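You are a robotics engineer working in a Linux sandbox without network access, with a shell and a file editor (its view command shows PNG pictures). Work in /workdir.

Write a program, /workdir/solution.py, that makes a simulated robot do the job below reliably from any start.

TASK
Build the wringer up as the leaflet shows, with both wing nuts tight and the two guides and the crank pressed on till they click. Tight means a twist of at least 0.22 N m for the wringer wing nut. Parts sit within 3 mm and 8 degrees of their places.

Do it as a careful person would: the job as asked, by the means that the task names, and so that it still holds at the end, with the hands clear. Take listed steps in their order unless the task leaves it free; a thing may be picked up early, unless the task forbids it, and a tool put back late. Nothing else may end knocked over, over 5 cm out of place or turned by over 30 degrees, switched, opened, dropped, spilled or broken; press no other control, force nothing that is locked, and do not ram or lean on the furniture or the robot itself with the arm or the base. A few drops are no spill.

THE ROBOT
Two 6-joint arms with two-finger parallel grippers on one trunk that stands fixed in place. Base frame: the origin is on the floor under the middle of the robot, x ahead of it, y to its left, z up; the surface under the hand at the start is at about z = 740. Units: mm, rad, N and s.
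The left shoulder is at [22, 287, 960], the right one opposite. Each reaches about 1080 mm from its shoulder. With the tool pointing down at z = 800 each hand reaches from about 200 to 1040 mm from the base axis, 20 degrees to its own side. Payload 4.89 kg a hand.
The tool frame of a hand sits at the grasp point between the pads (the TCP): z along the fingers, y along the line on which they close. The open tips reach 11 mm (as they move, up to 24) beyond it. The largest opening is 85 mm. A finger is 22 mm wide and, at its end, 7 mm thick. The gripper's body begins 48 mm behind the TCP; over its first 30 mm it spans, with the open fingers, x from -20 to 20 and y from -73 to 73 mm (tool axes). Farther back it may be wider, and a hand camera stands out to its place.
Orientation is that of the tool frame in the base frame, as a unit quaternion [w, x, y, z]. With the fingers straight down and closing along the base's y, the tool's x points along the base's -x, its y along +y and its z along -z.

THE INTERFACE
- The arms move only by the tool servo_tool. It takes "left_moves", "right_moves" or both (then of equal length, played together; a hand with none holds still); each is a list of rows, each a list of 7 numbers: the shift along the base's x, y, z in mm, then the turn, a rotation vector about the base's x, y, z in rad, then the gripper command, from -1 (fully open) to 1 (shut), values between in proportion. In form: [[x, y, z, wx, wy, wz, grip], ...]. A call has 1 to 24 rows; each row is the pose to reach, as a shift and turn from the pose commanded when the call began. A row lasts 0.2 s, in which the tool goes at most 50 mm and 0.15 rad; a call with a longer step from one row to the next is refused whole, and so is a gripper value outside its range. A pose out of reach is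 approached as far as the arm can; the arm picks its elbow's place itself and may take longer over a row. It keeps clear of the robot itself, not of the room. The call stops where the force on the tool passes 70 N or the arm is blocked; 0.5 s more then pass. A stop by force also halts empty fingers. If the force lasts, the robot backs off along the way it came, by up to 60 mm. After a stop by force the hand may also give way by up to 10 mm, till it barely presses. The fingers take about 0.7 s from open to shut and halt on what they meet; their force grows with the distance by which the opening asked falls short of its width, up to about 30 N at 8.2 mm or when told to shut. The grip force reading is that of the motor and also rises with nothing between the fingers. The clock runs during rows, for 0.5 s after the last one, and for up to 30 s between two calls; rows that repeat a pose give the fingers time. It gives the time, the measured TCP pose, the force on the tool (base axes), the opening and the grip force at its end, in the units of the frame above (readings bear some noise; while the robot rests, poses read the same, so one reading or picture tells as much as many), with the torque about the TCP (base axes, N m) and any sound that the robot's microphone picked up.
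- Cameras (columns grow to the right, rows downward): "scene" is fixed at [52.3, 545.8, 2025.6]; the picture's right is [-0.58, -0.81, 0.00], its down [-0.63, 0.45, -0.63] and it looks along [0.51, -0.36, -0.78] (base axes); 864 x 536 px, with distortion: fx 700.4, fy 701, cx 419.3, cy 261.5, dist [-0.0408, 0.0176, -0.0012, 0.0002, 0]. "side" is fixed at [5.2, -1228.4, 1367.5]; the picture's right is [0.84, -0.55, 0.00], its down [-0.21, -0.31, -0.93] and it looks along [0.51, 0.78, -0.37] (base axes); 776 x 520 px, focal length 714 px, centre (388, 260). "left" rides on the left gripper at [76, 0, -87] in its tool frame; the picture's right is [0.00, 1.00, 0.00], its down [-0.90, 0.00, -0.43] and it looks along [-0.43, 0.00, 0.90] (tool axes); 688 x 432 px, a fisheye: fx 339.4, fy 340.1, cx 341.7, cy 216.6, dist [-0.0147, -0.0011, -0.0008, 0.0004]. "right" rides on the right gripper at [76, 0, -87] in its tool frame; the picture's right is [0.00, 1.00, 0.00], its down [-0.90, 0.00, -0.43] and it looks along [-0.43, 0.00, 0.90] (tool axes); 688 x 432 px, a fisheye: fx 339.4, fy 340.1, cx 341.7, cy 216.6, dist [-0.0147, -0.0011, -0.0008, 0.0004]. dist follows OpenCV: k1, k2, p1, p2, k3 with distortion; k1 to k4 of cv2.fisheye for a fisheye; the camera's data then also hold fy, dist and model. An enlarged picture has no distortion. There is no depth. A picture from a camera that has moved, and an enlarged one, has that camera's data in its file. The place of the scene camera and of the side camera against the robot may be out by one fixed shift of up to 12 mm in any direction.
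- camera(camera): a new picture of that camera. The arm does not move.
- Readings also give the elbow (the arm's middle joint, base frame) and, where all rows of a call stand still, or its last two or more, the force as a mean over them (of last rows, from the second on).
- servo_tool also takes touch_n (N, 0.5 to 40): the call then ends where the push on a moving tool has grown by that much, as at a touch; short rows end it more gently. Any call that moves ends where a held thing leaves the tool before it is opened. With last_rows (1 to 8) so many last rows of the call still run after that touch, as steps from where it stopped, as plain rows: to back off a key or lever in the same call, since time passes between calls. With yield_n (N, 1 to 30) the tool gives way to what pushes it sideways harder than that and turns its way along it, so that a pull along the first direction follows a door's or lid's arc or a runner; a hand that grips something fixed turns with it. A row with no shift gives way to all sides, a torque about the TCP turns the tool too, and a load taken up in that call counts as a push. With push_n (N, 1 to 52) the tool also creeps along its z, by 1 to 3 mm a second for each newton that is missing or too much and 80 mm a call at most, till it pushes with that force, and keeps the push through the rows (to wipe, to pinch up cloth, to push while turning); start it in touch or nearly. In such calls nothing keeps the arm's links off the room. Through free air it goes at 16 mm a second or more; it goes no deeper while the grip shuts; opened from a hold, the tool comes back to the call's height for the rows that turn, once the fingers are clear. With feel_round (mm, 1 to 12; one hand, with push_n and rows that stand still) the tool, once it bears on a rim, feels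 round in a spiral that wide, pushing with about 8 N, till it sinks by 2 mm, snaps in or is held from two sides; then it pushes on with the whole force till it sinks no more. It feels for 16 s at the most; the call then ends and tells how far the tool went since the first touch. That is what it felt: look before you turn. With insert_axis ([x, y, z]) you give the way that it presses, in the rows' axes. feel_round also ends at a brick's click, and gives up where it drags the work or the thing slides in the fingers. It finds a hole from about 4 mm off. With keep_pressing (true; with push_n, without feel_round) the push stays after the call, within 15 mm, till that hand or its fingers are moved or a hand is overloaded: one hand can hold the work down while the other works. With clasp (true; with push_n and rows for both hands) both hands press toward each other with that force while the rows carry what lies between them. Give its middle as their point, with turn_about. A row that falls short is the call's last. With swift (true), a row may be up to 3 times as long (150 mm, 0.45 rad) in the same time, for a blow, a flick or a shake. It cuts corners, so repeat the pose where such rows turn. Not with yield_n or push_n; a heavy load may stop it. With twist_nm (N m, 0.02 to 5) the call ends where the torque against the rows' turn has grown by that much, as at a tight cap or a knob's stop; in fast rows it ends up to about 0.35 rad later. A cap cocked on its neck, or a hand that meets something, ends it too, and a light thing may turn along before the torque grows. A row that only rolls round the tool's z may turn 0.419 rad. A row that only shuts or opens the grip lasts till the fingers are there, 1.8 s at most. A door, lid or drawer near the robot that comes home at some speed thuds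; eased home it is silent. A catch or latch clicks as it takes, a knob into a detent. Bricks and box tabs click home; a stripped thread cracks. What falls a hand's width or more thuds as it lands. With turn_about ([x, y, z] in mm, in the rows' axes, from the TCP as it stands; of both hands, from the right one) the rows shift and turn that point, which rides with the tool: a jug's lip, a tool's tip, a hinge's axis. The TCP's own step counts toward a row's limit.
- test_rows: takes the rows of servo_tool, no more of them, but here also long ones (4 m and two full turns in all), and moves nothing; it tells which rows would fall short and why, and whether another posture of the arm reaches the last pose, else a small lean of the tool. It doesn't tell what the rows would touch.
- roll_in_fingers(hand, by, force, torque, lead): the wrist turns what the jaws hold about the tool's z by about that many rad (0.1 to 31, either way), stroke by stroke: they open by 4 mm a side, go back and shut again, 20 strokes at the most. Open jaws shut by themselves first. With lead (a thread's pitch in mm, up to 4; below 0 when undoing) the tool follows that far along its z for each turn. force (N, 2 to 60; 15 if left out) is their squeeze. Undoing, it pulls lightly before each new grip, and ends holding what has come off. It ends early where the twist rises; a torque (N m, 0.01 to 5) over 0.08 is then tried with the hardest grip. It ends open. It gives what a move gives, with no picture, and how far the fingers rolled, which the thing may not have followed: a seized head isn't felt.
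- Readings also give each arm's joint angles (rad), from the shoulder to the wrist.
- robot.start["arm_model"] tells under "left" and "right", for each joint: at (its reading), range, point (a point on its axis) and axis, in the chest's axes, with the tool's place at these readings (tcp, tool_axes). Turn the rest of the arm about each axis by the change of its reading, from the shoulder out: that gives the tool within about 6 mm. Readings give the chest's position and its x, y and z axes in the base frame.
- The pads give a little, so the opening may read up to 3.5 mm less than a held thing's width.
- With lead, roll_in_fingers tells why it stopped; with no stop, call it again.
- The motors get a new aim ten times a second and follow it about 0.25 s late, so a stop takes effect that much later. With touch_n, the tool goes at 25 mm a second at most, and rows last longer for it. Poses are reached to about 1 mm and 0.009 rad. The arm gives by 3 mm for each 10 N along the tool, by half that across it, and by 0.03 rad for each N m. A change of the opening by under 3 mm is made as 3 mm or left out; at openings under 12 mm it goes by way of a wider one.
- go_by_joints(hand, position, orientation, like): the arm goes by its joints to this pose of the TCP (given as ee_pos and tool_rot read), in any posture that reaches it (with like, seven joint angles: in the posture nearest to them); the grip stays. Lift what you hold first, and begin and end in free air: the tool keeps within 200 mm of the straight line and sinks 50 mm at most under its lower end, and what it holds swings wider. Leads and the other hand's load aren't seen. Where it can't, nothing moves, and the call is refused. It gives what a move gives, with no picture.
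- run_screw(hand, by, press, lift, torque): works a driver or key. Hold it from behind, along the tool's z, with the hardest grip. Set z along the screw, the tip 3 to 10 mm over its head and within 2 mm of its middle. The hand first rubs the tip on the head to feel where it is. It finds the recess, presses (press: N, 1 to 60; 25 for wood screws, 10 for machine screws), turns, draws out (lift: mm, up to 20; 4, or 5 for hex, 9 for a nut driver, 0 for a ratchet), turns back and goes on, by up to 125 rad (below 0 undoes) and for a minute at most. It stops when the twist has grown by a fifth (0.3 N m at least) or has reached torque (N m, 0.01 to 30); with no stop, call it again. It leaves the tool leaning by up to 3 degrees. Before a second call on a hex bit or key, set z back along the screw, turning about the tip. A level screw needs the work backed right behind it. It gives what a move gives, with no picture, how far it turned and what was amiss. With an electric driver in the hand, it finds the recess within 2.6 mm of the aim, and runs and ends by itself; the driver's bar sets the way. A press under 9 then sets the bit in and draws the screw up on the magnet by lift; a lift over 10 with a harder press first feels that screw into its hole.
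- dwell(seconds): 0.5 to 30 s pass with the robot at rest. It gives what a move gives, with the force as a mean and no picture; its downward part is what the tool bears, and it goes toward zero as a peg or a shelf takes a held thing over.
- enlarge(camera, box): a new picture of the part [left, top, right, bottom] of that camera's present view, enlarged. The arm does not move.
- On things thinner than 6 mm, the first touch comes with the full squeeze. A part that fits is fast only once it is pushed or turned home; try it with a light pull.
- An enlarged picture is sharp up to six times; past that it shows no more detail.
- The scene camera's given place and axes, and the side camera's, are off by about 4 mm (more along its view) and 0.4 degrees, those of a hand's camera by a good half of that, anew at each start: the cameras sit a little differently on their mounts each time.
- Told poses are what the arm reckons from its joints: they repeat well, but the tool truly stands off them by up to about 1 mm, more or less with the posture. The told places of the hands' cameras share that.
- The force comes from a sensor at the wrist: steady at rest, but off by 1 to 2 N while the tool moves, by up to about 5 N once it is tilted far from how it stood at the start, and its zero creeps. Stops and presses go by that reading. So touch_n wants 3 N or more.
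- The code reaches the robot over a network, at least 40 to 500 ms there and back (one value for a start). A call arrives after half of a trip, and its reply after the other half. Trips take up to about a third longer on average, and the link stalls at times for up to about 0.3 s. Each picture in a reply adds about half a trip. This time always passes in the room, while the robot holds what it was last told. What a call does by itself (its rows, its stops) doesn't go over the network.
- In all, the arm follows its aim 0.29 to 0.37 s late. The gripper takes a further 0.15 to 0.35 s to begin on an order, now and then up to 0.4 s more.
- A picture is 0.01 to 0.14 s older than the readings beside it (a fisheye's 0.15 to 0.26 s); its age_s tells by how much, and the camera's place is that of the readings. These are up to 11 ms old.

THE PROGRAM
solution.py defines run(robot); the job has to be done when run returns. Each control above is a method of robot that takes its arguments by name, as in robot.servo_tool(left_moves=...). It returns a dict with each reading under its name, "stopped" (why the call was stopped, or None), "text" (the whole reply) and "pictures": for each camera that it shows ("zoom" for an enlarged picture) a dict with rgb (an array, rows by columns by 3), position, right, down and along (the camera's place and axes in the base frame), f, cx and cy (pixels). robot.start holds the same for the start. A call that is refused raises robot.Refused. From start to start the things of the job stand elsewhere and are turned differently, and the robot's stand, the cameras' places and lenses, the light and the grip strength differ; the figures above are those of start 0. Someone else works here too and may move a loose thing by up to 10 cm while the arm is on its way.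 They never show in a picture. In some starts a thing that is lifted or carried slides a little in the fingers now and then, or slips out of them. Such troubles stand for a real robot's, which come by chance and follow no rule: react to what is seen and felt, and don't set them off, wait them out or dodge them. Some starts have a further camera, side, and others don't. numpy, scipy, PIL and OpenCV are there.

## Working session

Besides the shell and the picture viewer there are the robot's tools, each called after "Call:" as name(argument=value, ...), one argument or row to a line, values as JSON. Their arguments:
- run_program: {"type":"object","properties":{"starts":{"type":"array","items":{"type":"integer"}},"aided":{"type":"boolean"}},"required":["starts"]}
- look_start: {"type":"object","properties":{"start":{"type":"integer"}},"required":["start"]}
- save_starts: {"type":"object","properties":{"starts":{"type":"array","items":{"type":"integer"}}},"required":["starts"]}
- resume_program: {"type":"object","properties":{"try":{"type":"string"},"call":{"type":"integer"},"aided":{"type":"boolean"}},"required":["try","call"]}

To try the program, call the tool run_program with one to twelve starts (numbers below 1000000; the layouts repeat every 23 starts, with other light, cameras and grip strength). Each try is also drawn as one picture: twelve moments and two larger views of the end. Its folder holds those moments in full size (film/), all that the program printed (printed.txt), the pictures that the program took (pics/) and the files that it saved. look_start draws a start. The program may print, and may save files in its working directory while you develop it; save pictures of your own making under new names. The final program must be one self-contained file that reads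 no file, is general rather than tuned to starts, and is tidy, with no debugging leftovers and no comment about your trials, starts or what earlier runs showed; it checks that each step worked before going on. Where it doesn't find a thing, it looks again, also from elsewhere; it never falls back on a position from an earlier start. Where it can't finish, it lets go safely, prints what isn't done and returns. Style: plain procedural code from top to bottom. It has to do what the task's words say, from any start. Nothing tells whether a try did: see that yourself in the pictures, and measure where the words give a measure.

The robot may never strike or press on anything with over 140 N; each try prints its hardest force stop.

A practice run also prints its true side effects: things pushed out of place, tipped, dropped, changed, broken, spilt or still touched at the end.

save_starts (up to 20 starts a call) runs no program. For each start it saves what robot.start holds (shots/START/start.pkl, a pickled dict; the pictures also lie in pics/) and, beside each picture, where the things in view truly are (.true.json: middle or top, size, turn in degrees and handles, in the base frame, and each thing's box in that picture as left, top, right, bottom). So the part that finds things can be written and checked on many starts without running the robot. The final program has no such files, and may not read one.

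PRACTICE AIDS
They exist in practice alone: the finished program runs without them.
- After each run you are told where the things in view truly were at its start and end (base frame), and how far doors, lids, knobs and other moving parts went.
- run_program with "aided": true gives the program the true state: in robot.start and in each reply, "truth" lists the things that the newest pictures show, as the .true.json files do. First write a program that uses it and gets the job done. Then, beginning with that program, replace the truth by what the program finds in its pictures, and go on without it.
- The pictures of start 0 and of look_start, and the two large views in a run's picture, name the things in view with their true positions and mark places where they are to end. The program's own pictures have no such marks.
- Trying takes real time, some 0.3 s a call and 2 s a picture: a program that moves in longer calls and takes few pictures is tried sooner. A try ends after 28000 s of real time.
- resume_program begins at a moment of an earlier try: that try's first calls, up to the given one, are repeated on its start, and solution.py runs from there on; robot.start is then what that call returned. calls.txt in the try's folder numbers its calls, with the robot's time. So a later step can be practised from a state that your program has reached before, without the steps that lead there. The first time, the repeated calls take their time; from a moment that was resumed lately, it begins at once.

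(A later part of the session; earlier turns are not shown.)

```bash
cd /workdir/dev/src; cat 06_survey.py 08_handle.py
```

```text
# ---------------------------------------------------------------- finding things

COUNTS = {"trough": 1, "axle block": 2, "cream roller": 1, "red roller": 1, "pressure block": 2, "spring": 2,
          "yoke": 1, "wing nut": 2, "feed board": 1, "guide": 2, "crank": 1}

# A colour, what a patch of it may be, and the least and the largest area of such a patch.
CLUES = [(RED, ["red roller"], 1500, 2e4), (CREAM, ["cream roller", "trough"], 1500, 3e4),
         (GREEN, ["yoke"], 1500, 2e4), (GREEN, ["crank"], 300, 4000),
         (WOOD, ["feed board"], 1500, 2e4), (WOOD, ["pressure block"], 300, 5000), (BROWN, ["axle block"], 400, 7000),
         (BRASS, ["wing nut"], 60, 1200), (BLACK, ["spring", "guide"], 120, 2000), (STEEL, ["trough"], 1500, 3e4)]


def snap(arm, item=None, margin=12):
    """A picture from the hand's camera: a wide one, or one enlarged round a thing."""
    centre, half = np.array([arm.lens.size[0] / 2, 0]), 0.45 * arm.lens.size[1]
    if item:
        points = apply(item.pose, SHAPES[item.kind].corners)[:, None] + margin * np.vstack([np.eye(3), -np.eye(3)])
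        seen = apply(inv(arm.tool @ arm.mount), points.reshape(-1, 3))
        angle = np.arctan2(norm(seen[:, :2], axis=1), seen[:, 2])
        uv = (arm.lens.centre + arm.lens.f * angle[:, None] * unit(seen[:, :2])).clip(0, arm.lens.size)
        centre, half = (uv.min(0) + uv.max(0)) / 2, np.clip(np.ptp(uv, axis=0).max() / 2, 50, arm.lens.size[1] / 2)
    centre = centre.clip(half, arm.lens.size - half)
    reply = note(world.robot.enlarge(camera=arm.name, box=[int(v) for v in (*(centre - half), *(centre + half))]))
    return picture(arm, reply["pictures"]["zoom"])


def carried(arm):
    return thing(arm.load.kind, arm.tool @ arm.load.grip)


def besides(item=None):
    """All things but this one, with what the hands carry."""
    return [other for other in world.things if other is not item] + [carried(arm) for arm in world.arms if arm.load]


def forget(item):
    world.things = [other for other in world.things if other is not item]
    world.last_seen = middle(item)


def loose(kind=None):
    return [item for item in world.things if item.kind in HOLDS and not item.fitted and kind in (None, item.kind)]


def lacks(kind):
    return sum(item.kind == kind for item in besides()) < COUNTS[kind]


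def missing():
    return [kind for kind in HOLDS if lacks(kind)]


def lookouts(height=560):
    """Arms with poses from which their cameras see the whole depth of the table."""
    return [(arm, raised(arm, shift(635, arm.side * y, world.table_z + height) @ turn("y", -12) @ DOWN, 0))
            for arm in world.arms for y in (140, 480, 820)]


def frame_views(arm):
    """Poses from which the hand's camera sees the frame from different sides."""
    aim = apply(world.frame.pose, (0, 0, 90))
    heading = np.degrees(np.arctan2(*(aim - arm.base)[1::-1]))
    return [raised(arm, shift(*aim) @ turn("z", heading) @ turn("y", -pitch) @ turn("x", sway) @ turn("z", roll)
                   @ DOWN @ shift(25, 0, -285), OVER_ALL)
            for pitch, sway, roll in ((50, 0, -135), (15, -25, -80), (0, 0, 0), (15, 25, 80), (50, 0, 135))]


def find_table(views):
    """The corners of the table top."""
    grid = np.dstack([*np.mgrid[300:1500:5, -1400:1400:5], np.full((240, 560), world.table_z)])
    plain = np.zeros(grid.shape[:2], np.uint8)
    for pic in views:
        like = likeness(pic.tint, TABLE).astype(np.float32) * ~blind_mask(pic, [])
        plain |= cv2.remap(like, pixels(pic, grid).astype(np.float32), None, cv2.INTER_LINEAR) > 0.5
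    _, labels, stats, _ = cv2.connectedComponentsWithStats(cv2.morphologyEx(plain, cv2.MORPH_OPEN, np.ones((7, 7))))
    top = grid[(labels > 0) & (stats[labels, cv2.CC_STAT_AREA] > 1000)][:, :2]
    return np.percentile(top, (0.2, 99.8), axis=0)


def find_large(kind, colour, views):
    """The best match for a large thing in the wide views."""
    found = [recognise(pic, [kind], uv, SHAPES[kind].radius, world.things)
             for pic in views for _, uv in patches(pic, colour, blind_mask(pic, world.things), 12000)[:2]]
    score, item = best_of(*found)
    return item if score > 0.4 else None


def calibrate(frame, views):
    """How a hand camera truly sits, and the frame's pose, from views of the frame."""
    sightings = [(pic, "frame", lambda x, pic=pic, k=12 + 6 * k:
                  inv(pic.told @ motion(x[:6] + x[k:k + 6])) @ frame.pose @ motion(x[6:12]),
                  hand_things(pic.tool, pic.opening)) for k, pic in enumerate(views)]
    spread = [3] * 3 + [0.004] * 3 + [10, 10, 0.1, 0.0005, 0.0005, 0.05] + ([0.3] * 3 + [0.0005] * 3) * len(views)
    x, agree = adjust(sightings, spread, (8, 5, 4, 3, 2, 1, 0.6, 0.4))
    return motion(x[:6]), frame.pose @ motion(x[6:12]), agree


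def measure(arm, item):
    """Measures a loose thing anew, and forgets it if it is no longer there."""
    kind, pic, others = item.kind, snap(arm, item, 20), besides(item)
    if colour_match(pic, item, others)[0] < 0.25:
        return
    views = item.views[-2:] + [pic]
    T, agree = refine(views, item, others, LEANING if item.views else ON_TABLE, (6, 4, 3, 2, 1.2, 0.7, 0.5))
    found = thing(kind, T, views if item.views else ())
    score = (agree + colour_match(pic, found, others)[1]) / 2 + 0.08 * (apart(kind, T, item.pose) < 3)
    if score < 0.8:
        score, found = best_of((score, found), recognise(pic, [kind], pixels(pic, middle(item)), 25, others))
    if score < 0.48:
        forget(item)
        raise Setback(f"the {kind} is not where it was")
    T = found.pose if kind != "cream roller" or long_end_right(pic, found) else found.pose @ DOWN
    T = min(T @ SYMMETRIES[kind], key=lambda S: apart(kind, S, item.pose))
    if len(SYMMETRIES[kind]) > 2:
        T = T @ turn("z", np.degrees(between(UPRIGHT, inv(T) @ item.pose)[5]))
    item.pose, item.views = T, found.views


def explained(pic, colour):
    """The mask of the pixels where known things may show this colour. Parts may lie on the frame's base."""
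    known = [item for item in besides() if item is not world.frame or colour in (GREEN, BLACK, STEEL, CREAM)]
    return blind_mask(pic, [item for item in known if item.kind != "rack" or colour in (WOOD, BROWN, BRASS)])


def add_rack():
    """Notes the rack, which stands under the two rollers."""
    rollers = loose("red roller") + loose("cream roller")
    if len(rollers) == 2 and not any(item.kind == "rack" for item in world.things):
        (x0, y0), (x1, y1) = (roller.pose[:2, 3] for roller in rollers)
        yaw = np.degrees(np.arctan2(y1 - y0, x1 - x0))
        world.things.append(thing("rack", shift((x0 + x1) / 2, (y0 + y1) / 2, world.table_z) @ turn("z", yaw)))


def look_around(arm, least_score=0.66):
    """Forgets loose things that are gone from the camera's view, and adds missing ones that are in it."""
    pic = snap(arm)
    for item in loose():
        share, match = colour_match(pic, item, besides(item))
        if share > 0.6 and match < 0.35:
            forget(item)
    for colour, kinds, least, most in CLUES:
        for area, uv in patches(pic, colour, explained(pic, colour), least)[:8] if any(map(lacks, kinds)) else ():
            if area > most or not any(map(lacks, kinds)) or covered(pic, loose())[int(uv[1]), int(uv[0])]:
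                continue
            spot, radius = on_level(pic, uv, world.table_z + 12)[0], SHAPES[kinds[0]].radius
            close = snap(arm, thing("wing nut", shift(*spot)), 1.4 * radius)
            score, item = recognise(close, kinds, pixels(close, spot), max(15, 0.7 * radius), besides())
            if score > least_score and lacks(item.kind) and over_table(middle(item)):
                world.things.append(item)
                add_rack()
                if item.kind == "cream roller" and not long_end_right(snap(arm, item, 35), item):
                    item.pose = item.pose @ DOWN


def search(least_score=0.66):
    """Looks for what is missing, first where a thing was last seen and then from elsewhere."""
    views = [(arm, T) for arm, T in lookouts() if world.table[0, 1] - 100 < T[1, 3] < world.table[1, 1] + 100]
    views.sort(key=lambda view: abs(view[1][1, 3] - world.last_seen[1]))
    for arm, T in views + [(arm, T) for arm in world.arms for T in frame_views(arm)]:
        travel(arm, T, 85)
        look_around(arm, least_score)
        if not missing():
            break
    world.unfound = missing()


def find_frame(height):
    """Finds the table, the frame and the leaflet from that height, and how the hand cameras truly sit."""
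    world.things, views = [], []
    for arm, T in lookouts(height):
        travel(arm, T)
        views.append(snap(arm))
    world.table = find_table(views)
    world.frame = find_large("frame", GREEN, views)
    if not world.frame:
        raise Setback("the frame is not in sight")
    world.things.append(world.frame)
    world.things += filter(None, [find_large("leaflet", STEEL, views)])
    for arm in world.arms[::-1]:
        views = []
        for T in frame_views(arm):
            travel(arm, T)
            views.append(snap(arm, world.frame))
        arm.camera_error, arm.frame, agree = calibrate(world.frame, views)
        if agree < 0.4:
            raise Setback("the frame is not clearly seen")
        world.frame.pose = arm.frame
    world.frame.pose = nudged(world.arms[0].frame, between(world.arms[0].frame, world.arms[1].frame) / 2)


def survey():
    """Finds the frame and the parts. Tells whether the work can begin."""
    for height in (560, 490, 620):
        try:
            find_frame(height)
            world.last_seen = apply(world.frame.pose, (0, 400, 0))
            search()
            world.surveyed = True
            break
        except Setback as setback:
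            print(setback)
    return world.surveyed


# ---------------------------------------------------------------- picking up and putting down

def edge_field(pic):
    """The direction of the edges at each pixel near the fingers, whichever side of them is the lighter."""
    per_mm = pic.f / 115
    smooth = cv2.GaussianBlur(pic.lab, (0, 0), 0.2 * per_mm)
    gx, gy = (cv2.Sobel(smooth, -1, *order) * per_mm / 8 for order in ((1, 0), (0, 1)))
    energy = (gx * gx + gy * gy).sum(2) + 1e-6
    scale = np.sqrt(energy * (cv2.GaussianBlur(energy, (0, 0), 1.5 * per_mm) + 4))
    field = np.dstack([(gx * gx - gy * gy).sum(2) / scale, 2 * (gx * gy).sum(2) / scale]).astype(np.float32)
    return field - cv2.GaussianBlur(field, (0, 0), 1.5 * per_mm)


def looks(pic, field, marks):
    """How the picture looks at these points, which are given in the camera's axes."""
    return unit(cv2.remap(field, project(pic, marks).astype(np.float32), None, cv2.INTER_LINEAR).ravel())


def take_over(arm, item, step):
    """Makes a part that the jaws have just shut on the arm's load, and notes how it looks in them."""
    forget(item)
    level = turn("z", np.degrees(np.arctan2(-arm.tool[0, 1], arm.tool[1, 1])))
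    source = item.pose @ step.grasp @ inv(step.hold.tool)
    held = thing(item.kind, arm.tool @ inv(step.hold.tool))
    held.pose = shift(*across(middle(thing(item.kind, source)) - middle(held), arm.tool[:3, 1])) @ held.pose
    pic = snap(arm, held)
    reaches = (6, 4, 3, 2, 1, 0.6, 0.4)[0 if apart(item.kind, source, item.pose) > 1 else 2:]
    held.pose, _ = refine([pic], held, world.things, (3, 1, 0.02, 0.01, 0.0003, 0.02), reaches, level)
    points = apply(held.pose, SHAPES[item.kind].points)
    points = apply(inv(pic.eye), points[in_view(pic, points, [held] + hand_things(pic.tool, pic.opening))])
    marks = points[:, None] + [(x, y, 0) for x, y in product(np.linspace(-1, 1, 7), repeat=2)]
    arm.load = Record(kind=item.kind, grip=inv(arm.tool) @ held.pose, width=step.hold.width, marks=marks,
                      look=looks(pic, edge_field(pic), marks), source=shift(z=2.5) @ source)


def measure_load(arm):
    """Measures how far the load has slid in the fingers since it was last looked at."""
    load, pic = arm.load, snap(arm, carried(arm))
    field, up = edge_field(pic), pic.eye[2, :3]
    score, sunk = max((load.look @ looks(pic, field, load.marks - d * up) - 0.1 * (d != 0), d) for d in np.arange(-5, 14, 0.25))
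    if score < 0.1:
        raise Setback(f"the {load.kind} does not lie in the fingers as it should")
    load.grip, load.marks = shift(*-sunk * arm.tool[2, :3]) @ load.grip, load.marks - sunk * up
    load.look = unit(load.look + looks(pic, field, load.marks))
    return score


def has_room(arm, tool, opening, item=None):
    """Whether the hand can still come down to that pose."""
    others = [other for other in world.things if other is not item]
    return (np.hypot(*posture(arm, tool)[1:3]) < STRETCH + 1.5
            and room_along(arm, way_up(arm, tool, 105), opening, others, arm.load) > 0.5)


def come_down(item, step):
    """Brings the empty hand to its pose at the part, and measures the part on the way."""
    arm, planned = step.arm, item.pose
    world.tried.append(planned @ step.grasp)
    travel(arm, raised(arm, planned @ step.grasp, 105), step.opening)
    look_around(arm)
    if not any(other is item for other in world.things):
        raise Setback(f"the {item.kind} is not where it was")
    for short in (4, 0):
        measure(arm, item)
        if apart(item.kind, planned, item.pose) > 7:
            raise Setback(f"the {item.kind} lies otherwise than planned for")
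        goal = shift(z=short) @ item.pose @ step.grasp
        if short and not has_room(arm, item.pose @ step.grasp, step.opening, item):
            raise Setback(f"there is no room to get at the {item.kind}")
        follow(arm, way_up(arm, goal, 105)[::-1] if short else [goal], touch_n=5)
        if norm(between(arm.tool, goal)[:3]) > 3:
            raise Setback(f"the fingers met something on the way to the {item.kind}")


def shove(item, step):
    """Pushes a part over the table to where it can be taken."""
    come_down(item, step)
    follow(step.arm, [shift(*step.stroke) @ step.arm.aim], 0.1, touch_n=6)
    forget(item)
    follow(step.arm, [shift(*unit(step.stroke) * -8) @ step.arm.aim], 0.2)


def pick(item, step):
    """Takes a part up. For the flat wings of a nut on its side, the finger tips first feel for the table."""
    arm = step.arm
    come_down(item, step)
    if item.kind == "wing nut" and step.hold.width > 30 and abs(item.pose[2, 1]) > 0.8:
        follow(arm, [shift(z=-5) @ arm.aim], 0.03, touch_n=3)
        follow(arm, [shift(z=0.3 + (tip(arm.opening) - tip(step.hold.width)) * arm.tool[2, 2]) @ arm.tool])
    set_jaws(arm, 0)
    if not -5 < arm.opening - step.hold.width < 2.5:
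        set_jaws(arm, step.opening)
        raise Setback(f"the fingers did not get the {item.kind}")
    take_over(arm, item, step)
    if stopped := rise(arm, 60, 0.4)["stopped"]:
        raise Setback(stopped)


def let_go(arm, play=JAW_PLAY):
    """Opens the jaws a little. Gives the thing that they held."""
    item = carried(arm)
    set_jaws(arm, arm.load.width + play)
    world.things.append(item)
    arm.load = None
    return item


def set_down(arm, goal):
    """Lowers the load till it touches the table, lets go, and sees how it came to lie."""
    for push in (3, 5):
        if carried(arm).pose[2, 3] > goal[2, 3] + 1:
            follow(arm, [shift(z=-6) @ goal @ inv(arm.load.grip)], 0.05, touch_n=push)
    item = let_go(arm)
    item.pose = shift(z=-2.5) @ goal
    rise(arm, 105)
    measure(arm, item)


def put(arm, goal):
    travel(arm, raised(arm, goal @ inv(arm.load.grip), 20, arm.load))
    measure_load(arm)
    look_around(arm)
    if not has_room(arm, goal @ inv(arm.load.grip), arm.load.width + JAW_PLAY):
        raise Setback(f"there is no room to put the {arm.load.kind} down")
    set_down(arm, goal)


def put_back(arm):
    """Sets a load down where it came from."""
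    travel(arm, raised(arm, arm.load.source @ inv(arm.load.grip), 40, arm.load))
    set_down(arm, arm.load.source)
```

```bash
cd /workdir/dev/src; cat 07_plan.py
```

```text
# ---------------------------------------------------------------- holds, and the way to a good one

def holds(rest, yaw, width, points, depth, tilts, fits=False, cost=0.0, skew=32):
    """Holds on a part that lies as in rest.

    The jaws close along y turned by yaw; the fingers lean by each tilt and reach that deep below
    each point. With fits, the part can be fitted from these holds. Shutting jaws turn a part
    straight that lies askew by up to skew degrees.
    """
    found = []
    for point, tilt, flip in product(points, {s * t for t in tilts for s in SIDES}, (0, 180)):
        lean = np.sin(np.radians(tilt))
        tool = (shift(*point) @ inv(rest) @ turn("z", yaw) @ shift(8.8 * lean, 0, 11 * abs(lean) - depth)
                @ turn("y", -tilt) @ turn("z", flip) @ DOWN @ shift(z=-tip(width)))
        found.append(Record(tool=tool, width=width, fits=fits, skew=skew,
                            cost=cost + norm(np.subtract(point, points[0])) / 50 + (tilt / 60) ** 2))
    return found


LEANS = (0, 7, 15, 22, 30, 38, 45, 53)


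def block_holds(top, depth, peg=0):
    return (holds(UPRIGHT, 90, 31.4, [(0, y, top) for y in (0, -11, 11)], depth, (0, 5, 10, 15, 20), True)
            + holds(UPRIGHT, 90, 31.4, [(0, y, top) for y in (0, -11, 11)], 24, LEANS, cost=0.2)
            + holds(UPRIGHT, 0, 42.7, [(x, 0, top) for x in (-10, 10)], 26, LEANS, cost=0.5, skew=0)
            + holds(ON_SIDE, 90, 31.4, [(0, 21.3, top - 12)], 24, LEANS[::2], cost=0.5)
            + holds(turn("y", 90), 0, 42.7, [(-15.7, 0, top - 14)], 22, LEANS[::2], cost=0.7, skew=8)
            + holds(turn("y", 90), 90, top + peg, [(-15.7, 0, (top + peg) / 2)], 26, LEANS[::2], cost=1, skew=0))


def bar_holds(width):
    return (holds(UPRIGHT, 0, width, [(x, 0, 12) for x in (0, -20, 20)], 10.5, LEANS, True)
            + holds(UPRIGHT, 0, width, [(x, 0, 12) for x in (-40, 40)], 10.5, LEANS, cost=3))


ROLLER_HOLDS = holds(ON_SIDE, 90, 40, [(0, 0, z) for z in (0, -15, 15)], 11, (0, 10, 20, 30, 40), True, skew=0)
HOLDS = {
    "trough": holds(UPRIGHT, 0, 55, [(x, 0, 24) for x in (0, -18, 18)], 19, (0, 7, 14, 21, 30, 45), True),
    "axle block": block_holds(57, 12),
    "cream roller": ROLLER_HOLDS,
    "red roller": ROLLER_HOLDS,
    "pressure block": block_holds(29.4, 11, 11.7),
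    "spring": (holds(UPRIGHT, 0, 19, [(0, 0, 31)], 13, (0, 7, 14, 21), True)
               + holds(UPRIGHT, 0, 19, [(0, 0, 31), (0, 0, 36)], 21, LEANS, cost=0.2)
               + holds(ON_SIDE, 90, 19, [(0, 0, 16)], 8, LEANS, cost=0.5)),
    "yoke": bar_holds(30),
    "wing nut": (holds(UPRIGHT, 90, 33.6, [(0, 0, 13)], 9, (0,), True, skew=0)
                 + holds(ON_SIDE, 90, 33.6, [(0, 0, 13)], 6.5, LEANS, skew=0)
                 + holds(turn("x", 121), 90, 33.6, [(0, 0, 12)], 4, LEANS, cost=1, skew=0)
                 + holds(turn("x", 180), 90, 33.6, [(0, 0, 13)], 4.5, LEANS[4:], cost=1, skew=0)
                 + holds(ON_SIDE, 0, 18, [(0, 0, 9)], 6.5, LEANS, cost=0.6)),
    "feed board": bar_holds(42),
    "guide": (holds(UPRIGHT, 0, 21.8, [(0, 0, 33)], 27, (20, 27, 34), True)
              + holds(turn("x", 93.5), 90, 21.8, [(0, 0, 13.5)], 8.7, LEANS)
              + holds(turn("x", 93.5), 0, 33, [(0, 0, 16.4)], 8.3, LEANS, cost=0.6, skew=8)),
    "crank": (holds(HANDLE_UP, 0, 23.8, [(0, 0, 15)], 11, (20, 27, 34, 41), True)
              + holds(ON_SIDE, 0, 7.4, [(36, 0, 21.1)], 9, LEANS, cost=0.3)
              + holds(inv(ON_SIDE), 0, 7.4, [(36, 0, 21.1)], 9, LEANS, cost=0.3)
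              + holds(ON_SIDE, 90, 24, [(65, 0, 62)], 9, LEANS, cost=1)
              + holds(inv(ON_SIDE), 90, 24, [(65, 0, 62)], 9, LEANS, cost=1)),
}
HOLDS = {kind: [hold for hold in options
                if gaps(placed_balls(hold.tool, hand_balls(round(hold.width) + 4)), [thing(kind, UPRIGHT)]).min() > 0.7]
         for kind, options in HOLDS.items()}

ROUND = [turn("z", a) for a in range(0, 360, 15)]
SYMMETRIES = {kind: [UPRIGHT, turn("z", 180)] for kind in HOLDS} | {
    "cream roller": ROUND, "red roller": ROUND + [T @ DOWN for T in ROUND], "guide": ROUND,
    "spring": ROUND + [T @ shift(z=31.5) @ DOWN for T in ROUND], "crank": [UPRIGHT]}
JAW_PLAY = 10

# Ways to come at a part: how far askew, how much wider than the hold the jaws open, and the cost.
APPROACHES = [(0, JAW_PLAY, 0), (0, 5.5, 3)] + [(s * a, 6 + 0.7 * a, 2.5 + a / 8) for a in (8, 16, 24, 32) for s in SIDES]


def tightness(room, least):
    return np.inf if room < least else 2 * max(0, 1 - (room - least) / 10) ** 2 + 6 * max(0, 1 - (room - least) / 3) ** 2


def tool_poses(kind, T):
    """The tool's poses on a part at T, by symmetry and hold."""
    return (T @ SYMMETRIES[kind])[:, None] @ [hold.tool for hold in HOLDS[kind]]


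def reach_costs(kind, tools):
    """How awkward such poses are, by arm, symmetry and hold."""
    widths, costs = np.array([(hold.width, hold.cost) for hold in HOLDS[kind]]).T
    rise = tools[..., 2, :]
    lowest = rise[..., 3] + tip(widths) * rise[..., 2] - 11 * abs(rise[..., 0]) - (widths / 2 + 12) * abs(rise[..., 1])
    costs = np.where(lowest > world.table_z, costs + 4 * rise[..., 1] ** 2, np.inf)
    return costs + [strain(arm, tools.reshape(-1, 4, 4)).reshape(costs.shape) for arm in world.arms]


def table_cost(arm, tool, opening, things, load=None):
    """How tight it is for the hand to come down to the table in this pose, and to rise with the load."""
    balls = arm_balls(arm, tool, opening)
    if (balls[:, 2] - 1.15 * balls[:, 3]).min() < world.table_z or gaps(balls, things, 2).min() < 1.5:
        return np.inf
    way = way_up(arm, tool, OVER_ALL, load)
    return tightness(min(room_along(arm, way[:2], opening, things), room_along(arm, way[2:], opening, things, load)), 1.5)


def rolled_level(item):
    """Where a part lies once the jaws are shut: they roll a nut level that leans on one wing."""
    up = item.pose[2, :3]
    if item.kind != "wing nut" or abs(up[1]) < 0.9:
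        return item.pose
    return item.pose @ turn("z", -np.degrees(np.arctan(up[0] / up[1]))) @ shift(7.6 * up[0])


def grasps(item):
    """The tool's poses on a part as it lies, for each approach in turn, and their reach costs."""
    square, tools, costs = tool_poses(item.kind, rolled_level(item)), [], []
    pivots = square[..., :3, 3] + 17 * square[..., :3, 2]
    for skew, _, cost in APPROACHES:
        tools.append(turn("z", skew) @ square)
        tools[-1][..., :3, 3] += pivots - apply(turn("z", skew), pivots)
        costs.append(reach_costs(item.kind, tools[-1]) + [cost if abs(skew) <= hold.skew else np.inf for hold in HOLDS[item.kind]])
    return np.concatenate(tools), np.concatenate(costs, axis=1)


def approach(item, index):
    return APPROACHES[index // len(SYMMETRIES[item.kind])]


def mistrust(tool):
    """A cost for a tool pose that has been tried more than once for the present job."""
    return 4 * max(0, sum(norm((tool - T) * (100, 100, 100, 1)) < 30 for T in world.tried) - 1)


def grasp_cost(arm, item, tool, hold, index, things):
    """How tight it is to take the part with one of its grasps."""
    skew, play, _ = approach(item, index)
    load = Record(kind=item.kind, grip=inv(hold.tool))
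    cost = table_cost(arm, tool, hold.width + play, things, load) + mistrust(tool)
    if skew and cost < np.inf:
        turned = placed_balls(tool @ load.grip, SHAPES[item.kind].balls)
        if hold.width + play > 85 or room_along(arm, [tool], hold.width + play, [item]) < 1.5 or gaps(turned, things).min() < 0:
            return np.inf
    return cost


def access(item, things):
    """The cost of the easiest grasp on a part."""
    tools, costs = grasps(item)
    best = np.inf
    for a, s, h in zip(*np.unravel_index(costs.argsort(axis=None), costs.shape)):
        if costs[a, s, h] >= best - 0.5:
            break
        best = min(best, costs[a, s, h] + grasp_cost(world.arms[a], item, tools[s, h], HOLDS[item.kind][h], s, things))
    return best


def standoff(job, T):
    """How far a part at T is out of its seat."""
    return (T[:3, 3] - job.seat[:3, 3]) @ job.out


def clear_of(job):
    """How far out of its seat a part is free of the frame."""
    return job.entry + (35 if job.kind == "spring" else 10)


def seat_cost(arm, job, tool, hold, things):
    """How tight it is to bring a part with this hold to where it is let go."""
    load = Record(kind=job.kind, grip=inv(hold.tool))
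    length = clear_of(job) - standoff(job, tool @ load.grip)
    way = [shift(*job.out * d) @ tool for d in np.linspace(0, length, int(length / 15) + 2)]
    cost = strain(arm, way[-1]) + tightness(room_along(arm, way, hold.width + 6, things), 0.5)
    if cost < np.inf:
        cost += tightness(room_along(arm, way_up(arm, way[-1], OVER_ALL, load), hold.width, things, load), 3)
    return cost


def stages(kind, things):
    """Poses on free spots of the table where a part may be put down, and how cramped they are."""
    (x0, y0), (x1, y1) = world.table
    grid = np.array([(x, y, world.table_z + 5, 0) for x in np.arange(x0 + 70, (x0 + x1) / 2 + 40, 20)
                     for y in np.arange(y0 + 90, y1 - 90, 20)])
    merit = gaps(grid, things, 110) - 0.1 * abs(grid[:, 0] - x0 - 140) - 0.04 * abs(grid[:, 1] - world.frame.pose[1, 3])
    form, found = SHAPES[kind], []
    for _ in range(12):
        spot = grid[merit.argmax()]
        merit[norm(grid - spot, axis=1) < 110] = -np.inf
        for rest, yaws, doubt in RESTS[kind][:1 if "roller" in kind else None]:
            for yaw in yaws[::4 if form.radius > 80 else 2] if doubt < 0.06 else ():
                T = shift(*spot[:2], world.table_z + 2.5) @ turn("z", yaw) @ rest
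                balls = placed_balls(T, form.balls)
                if balls[:, 0].min() > x0 + 15 and (room := gaps(balls, things, 50).min()) > 10:
                    found.append((T, 3 - room / 50 + 100 * doubt + abs(spot[1] - world.frame.pose[1, 3]) / 1000))
    return found


def cheapest_chain(links, tolls, seated, early):
    """The cheapest way from place 0 to a seated one, as (arm, place, hold) for each taking and letting go.

    links holds the costs by arm, place and hold. With early, the first leg may not end at the seat.
    """
    onward = np.where(seated, tolls, np.inf)
    for _ in range(4):
        held = (links + onward[:, None]).min(1, keepdims=True)
        onward = np.where(seated, tolls, tolls + (links + held).min((0, 2)))
    chain, place, totals = [], 0, []
    while not seated[place]:
        sums = links[:, place, None] + links + np.where(seated & (early and not chain), np.inf, onward)[:, None]
        if sums.min() == np.inf:
            return [], np.inf
        a, goal, h = np.unravel_index(sums.argmin(), sums.shape)
        chain, place, totals = chain + [(a, place, h), (a, goal, h)], goal, totals + [sums.min()]
    return chain, totals[0]


def plan(item, job, early=False):
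    """The first of the easiest series of picks that gets the part to its seat, or None.

    Gives the arm, the hold, the tool's pose on the part and the jaws' opening, the pose to bring
    the part to, whether that is at the seat, and the cost of the whole series.
    """
    things, options = besides(item), HOLDS[item.kind]
    places = job.releases + stages(item.kind, things)
    tools, costs = ([entry] for entry in grasps(item))
    tools += [tool_poses(item.kind, T) for T, _ in places]
    costs += [reach_costs(item.kind, poses) for poses in tools[1:]]
    seated = np.array([0 < n <= len(job.releases) for n in range(len(tools))])
    tolls = np.array([np.inf] + [toll for _, toll in places])
    links, checked = np.stack([cost.min(1) for cost in costs], axis=1), set()
    links[:, seated[:, None] & [not hold.fits for hold in options]] = np.inf
    while True:
        chain, total = cheapest_chain(links, tolls, seated, early)
        chain = [(a, n, costs[n][a, :, h].argmin(), h) for a, n, h in chain]
        if checked >= set(chain):
            break
        for a, n, s, h in sorted(set(chain) - checked, key=lambda link: link[1]):
            arm, tool, hold = world.arms[a], tools[n][s, h], options[h]
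            if n == 0:
                extra = grasp_cost(arm, item, tool, hold, s, things)
            elif seated[n]:
                extra = seat_cost(arm, job, tool, hold, built_before(job) if early else things)
            else:
                extra = table_cost(arm, tool, hold.width + JAW_PLAY, things, Record(kind=item.kind, grip=inv(hold.tool)))
            checked.add((a, n, s, h))
            costs[n][a, s, h] += extra
            links[a, n, h] = costs[n][a, :, h].min()
            if extra > 0:
                break
    if not chain:
        return None
    (a, _, s, h), (_, n, t, _) = chain[:2]
    skew, play, _ = approach(item, s)
    if (skew or item.views) and seated[n] and "roller" not in item.kind:
        return plan(item, job, True)
    return Record(arm=world.arms[a], hold=options[h], grasp=inv(item.pose) @ tools[0][s, h],
                  opening=options[h].width + play, goal=tools[n][t, h] @ inv(options[h].tool),
                  last=seated[n], cost=total, chain=chain, tools=[tools[n][s, h] for _, n, s, h in chain])


def built_before(job):
    """The fixed things, and the parts that are in their seats when this job's turn comes."""
    earlier = world.jobs[:[other is job for other in world.jobs].index(True)]
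    return [item for item in world.things if item.kind not in HOLDS] + [thing(other.kind, other.seat) for other in earlier]


def shoved(item, point, stroke):
    """The poses that a part passes when a point of it is pushed over the table."""
    form, poses = SHAPES[item.kind], [item.pose]
    point, step = apply(inv(item.pose), point), stroke / 6
    for _ in range(6):
        centre = apply(poses[-1], form.middle)
        lever = (apply(poses[-1], point) - centre) * (1, 1, 0)
        spin = np.cross(lever, step) / (form.radius ** 2 / 3 + lever @ lever)
        poses.append(shift(*centre + step - np.cross(spin, lever)) @ motion([0, 0, 0, *spin]) @ shift(*-centre) @ poses[-1])
    return poses


@lru_cache(maxsize=None)
def pushers(opening):
    """Tool poses with a finger's tip closely over the origin, and the whole hand over its level."""
    found = []
    for heading, tilt, roll in product(range(0, 360, 20), (3, 6, 9, 13, 18, 25, 35, 45, 55), range(0, 360, 30)):
        T = turn("z", heading) @ turn("y", tilt) @ turn("z", roll) @ DOWN @ shift(0, opening / 2, -tip(opening))
        balls = placed_balls(T, hand_balls(opening))
        height = 2 - (balls[:, 2] - balls[:, 3]).min()
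        if height - 9 * abs(T[2, 0]) < 9:
            found.append(shift(z=height) @ T)
    return np.array(found)


def shoving_pose(item, point, stroke, things, limit):
    """How a finger best pushes a point of the part by the stroke: cost, arm, opening and first pose."""
    options, floor = [], max(world.table_z, apply(item.pose, SHAPES[item.kind].corners)[:, 2].min())
    for arm, opening in product(world.arms, (0, 85)):
        poses = shift(*point[:2], floor) @ pushers(opening)
        costs = np.maximum(strain(arm, poses), strain(arm, shift(*stroke) @ poses)) + 4 + 4 * poses[:, 2, 2] + opening / 85
        options += [(cost, arm, opening, T) for cost, T in zip(costs, poses)]
    best = (limit, None, None, None)
    for cost, arm, opening, T in sorted(options, key=lambda option: option[0]):
        if cost >= best[0] - 0.5:
            break
        if gaps(arm_balls(arm, T, opening), things, 1).min() > 0:
            while (gap := gaps(placed_balls(T, hand_balls(opening)), [item]).min()) < 3:
                T, cost = shift(*unit(stroke) * (gap - 4)) @ T, cost + (4 - gap) / 8
            cost += mistrust(T)
            for tool in (shift(*stroke * share) @ T for share in (0, 1, 0.5)):
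                cost += table_cost(arm, tool, opening, things) / 2 if max(cost, strain(arm, tool)) < best[0] else np.inf
            best = min(best, (cost, arm, opening, T), key=lambda option: option[0])
    return best


def plan_shove(item):
    """The push with a finger after which the part is easiest to take, or None."""
    things, form, options = besides(item), SHAPES[item.kind], []
    rim = apply(item.pose, form.points) - middle(item)
    room = min(2, gaps(placed_balls(item.pose, form.balls), things).min() - 1)
    for angle, share, length in product(range(0, 360, 30), (0, -0.7, 0.7) if form.radius > 50 else (0,), (25, 50, 80)):
        ahead, aside = turn("z", angle)[:3, :2].T
        lane = rim[abs(rim @ aside - share * (rim @ aside).max()) < 5]
        point = middle(item) + (lane @ ahead).min() * ahead + share * (rim @ aside).max() * aside
        poses = shoved(item, point, length * ahead)
        swept = np.vstack([placed_balls(T, form.balls) for T in poses])
        if over_table(swept).all() and gaps(swept, things).min() > room:
            options.append((access(thing(item.kind, poses[-1]), things) + length / 80, point, (length + 4) * ahead, poses[-1]))
    best = Record(cost=np.inf)
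    for cost, point, stroke, result in sorted(options, key=lambda option: option[0]):
        if cost < best.cost:
            extra, arm, opening, start = shoving_pose(item, point, stroke, things, best.cost - cost)
            if arm:
                best = Record(cost=cost + extra, arm=arm, opening=opening, grasp=inv(item.pose) @ start, stroke=stroke, result=result)
    return best if best.cost < np.inf else None


def list_jobs():
    """The leaflet's steps: each part's seat, the way out of it, how far out it begins to engage,
    and the poses in which the hand may let go of it."""
    def job(kind, seat, entry, releases=((UPRIGHT, 0),), out=(0, 0, 1)):
        seat = world.frame.pose @ seat
        return Record(kind=kind, seat=seat, entry=entry, part=None, arm=None, done=False,
                      out=world.frame.pose[:3, :3] @ out,
                      releases=[(seat @ T, cost) for T, cost in releases])

    along = turn("z", 90)
    fork_top, red_z, yoke_top = SLOT_FLOOR + 57, AXLE_Z + 40, POST_TOP + 12
    return [
        job("trough", shift(z=BASE_TOP) @ along, 6),
        *[job("axle block", shift(0, s * UPRIGHT_Y, SLOT_FLOOR) @ along, POST_TOP - SLOT_FLOOR,
              [(shift(z=z), z / 12) for z in (0, 6, 12, 20, 30)]) for s in SIDES],
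        job("cream roller", shift(z=AXLE_Z) @ ON_SIDE, fork_top + 20 - AXLE_Z),
        job("red roller", shift(z=red_z) @ ON_SIDE, fork_top + 20 - red_z),
        *[job("pressure block", shift(0, s * UPRIGHT_Y, red_z + 6) @ along, POST_TOP - red_z - 6) for s in SIDES],
        *[job("spring", shift(0, s * UPRIGHT_Y, red_z + 35.4), 11.7, [(shift(z=z), z / 12) for z in (0, 4)])
          for s in SIDES],
        job("yoke", shift(z=POST_TOP) @ along, STUD_TOP - POST_TOP),
        *[job("wing nut", shift(-s * STUD_X, s * UPRIGHT_Y, yoke_top), STUD_TOP - yoke_top,
              [(shift(z=8) @ turn("y", -lean) @ turn("z", a), lean / 3) for a in range(0, 180, 30) for lean in (0, 1.5, 3, 4.5)])
          for s in SIDES],
        job("feed board", shift(PIN_X, 0, PIN_FOOT) @ along, PIN_TOP - PIN_FOOT,
            [(shift(z=21) @ turn("x", -a), a / 5) for a in (12, 14, 16, 18)]),
        *[job("guide", shift(PIN_X, s * PIN_Y, PIN_FOOT + 12), PIN_TOP - PIN_FOOT - 12, [(shift(z=1), 0)])
          for s in SIDES],
        job("crank", shift(0, 14 - AXLE_END, AXLE_Z) @ ON_SIDE @ turn("z", -90), 14, out=(0, -1, 0))]
```

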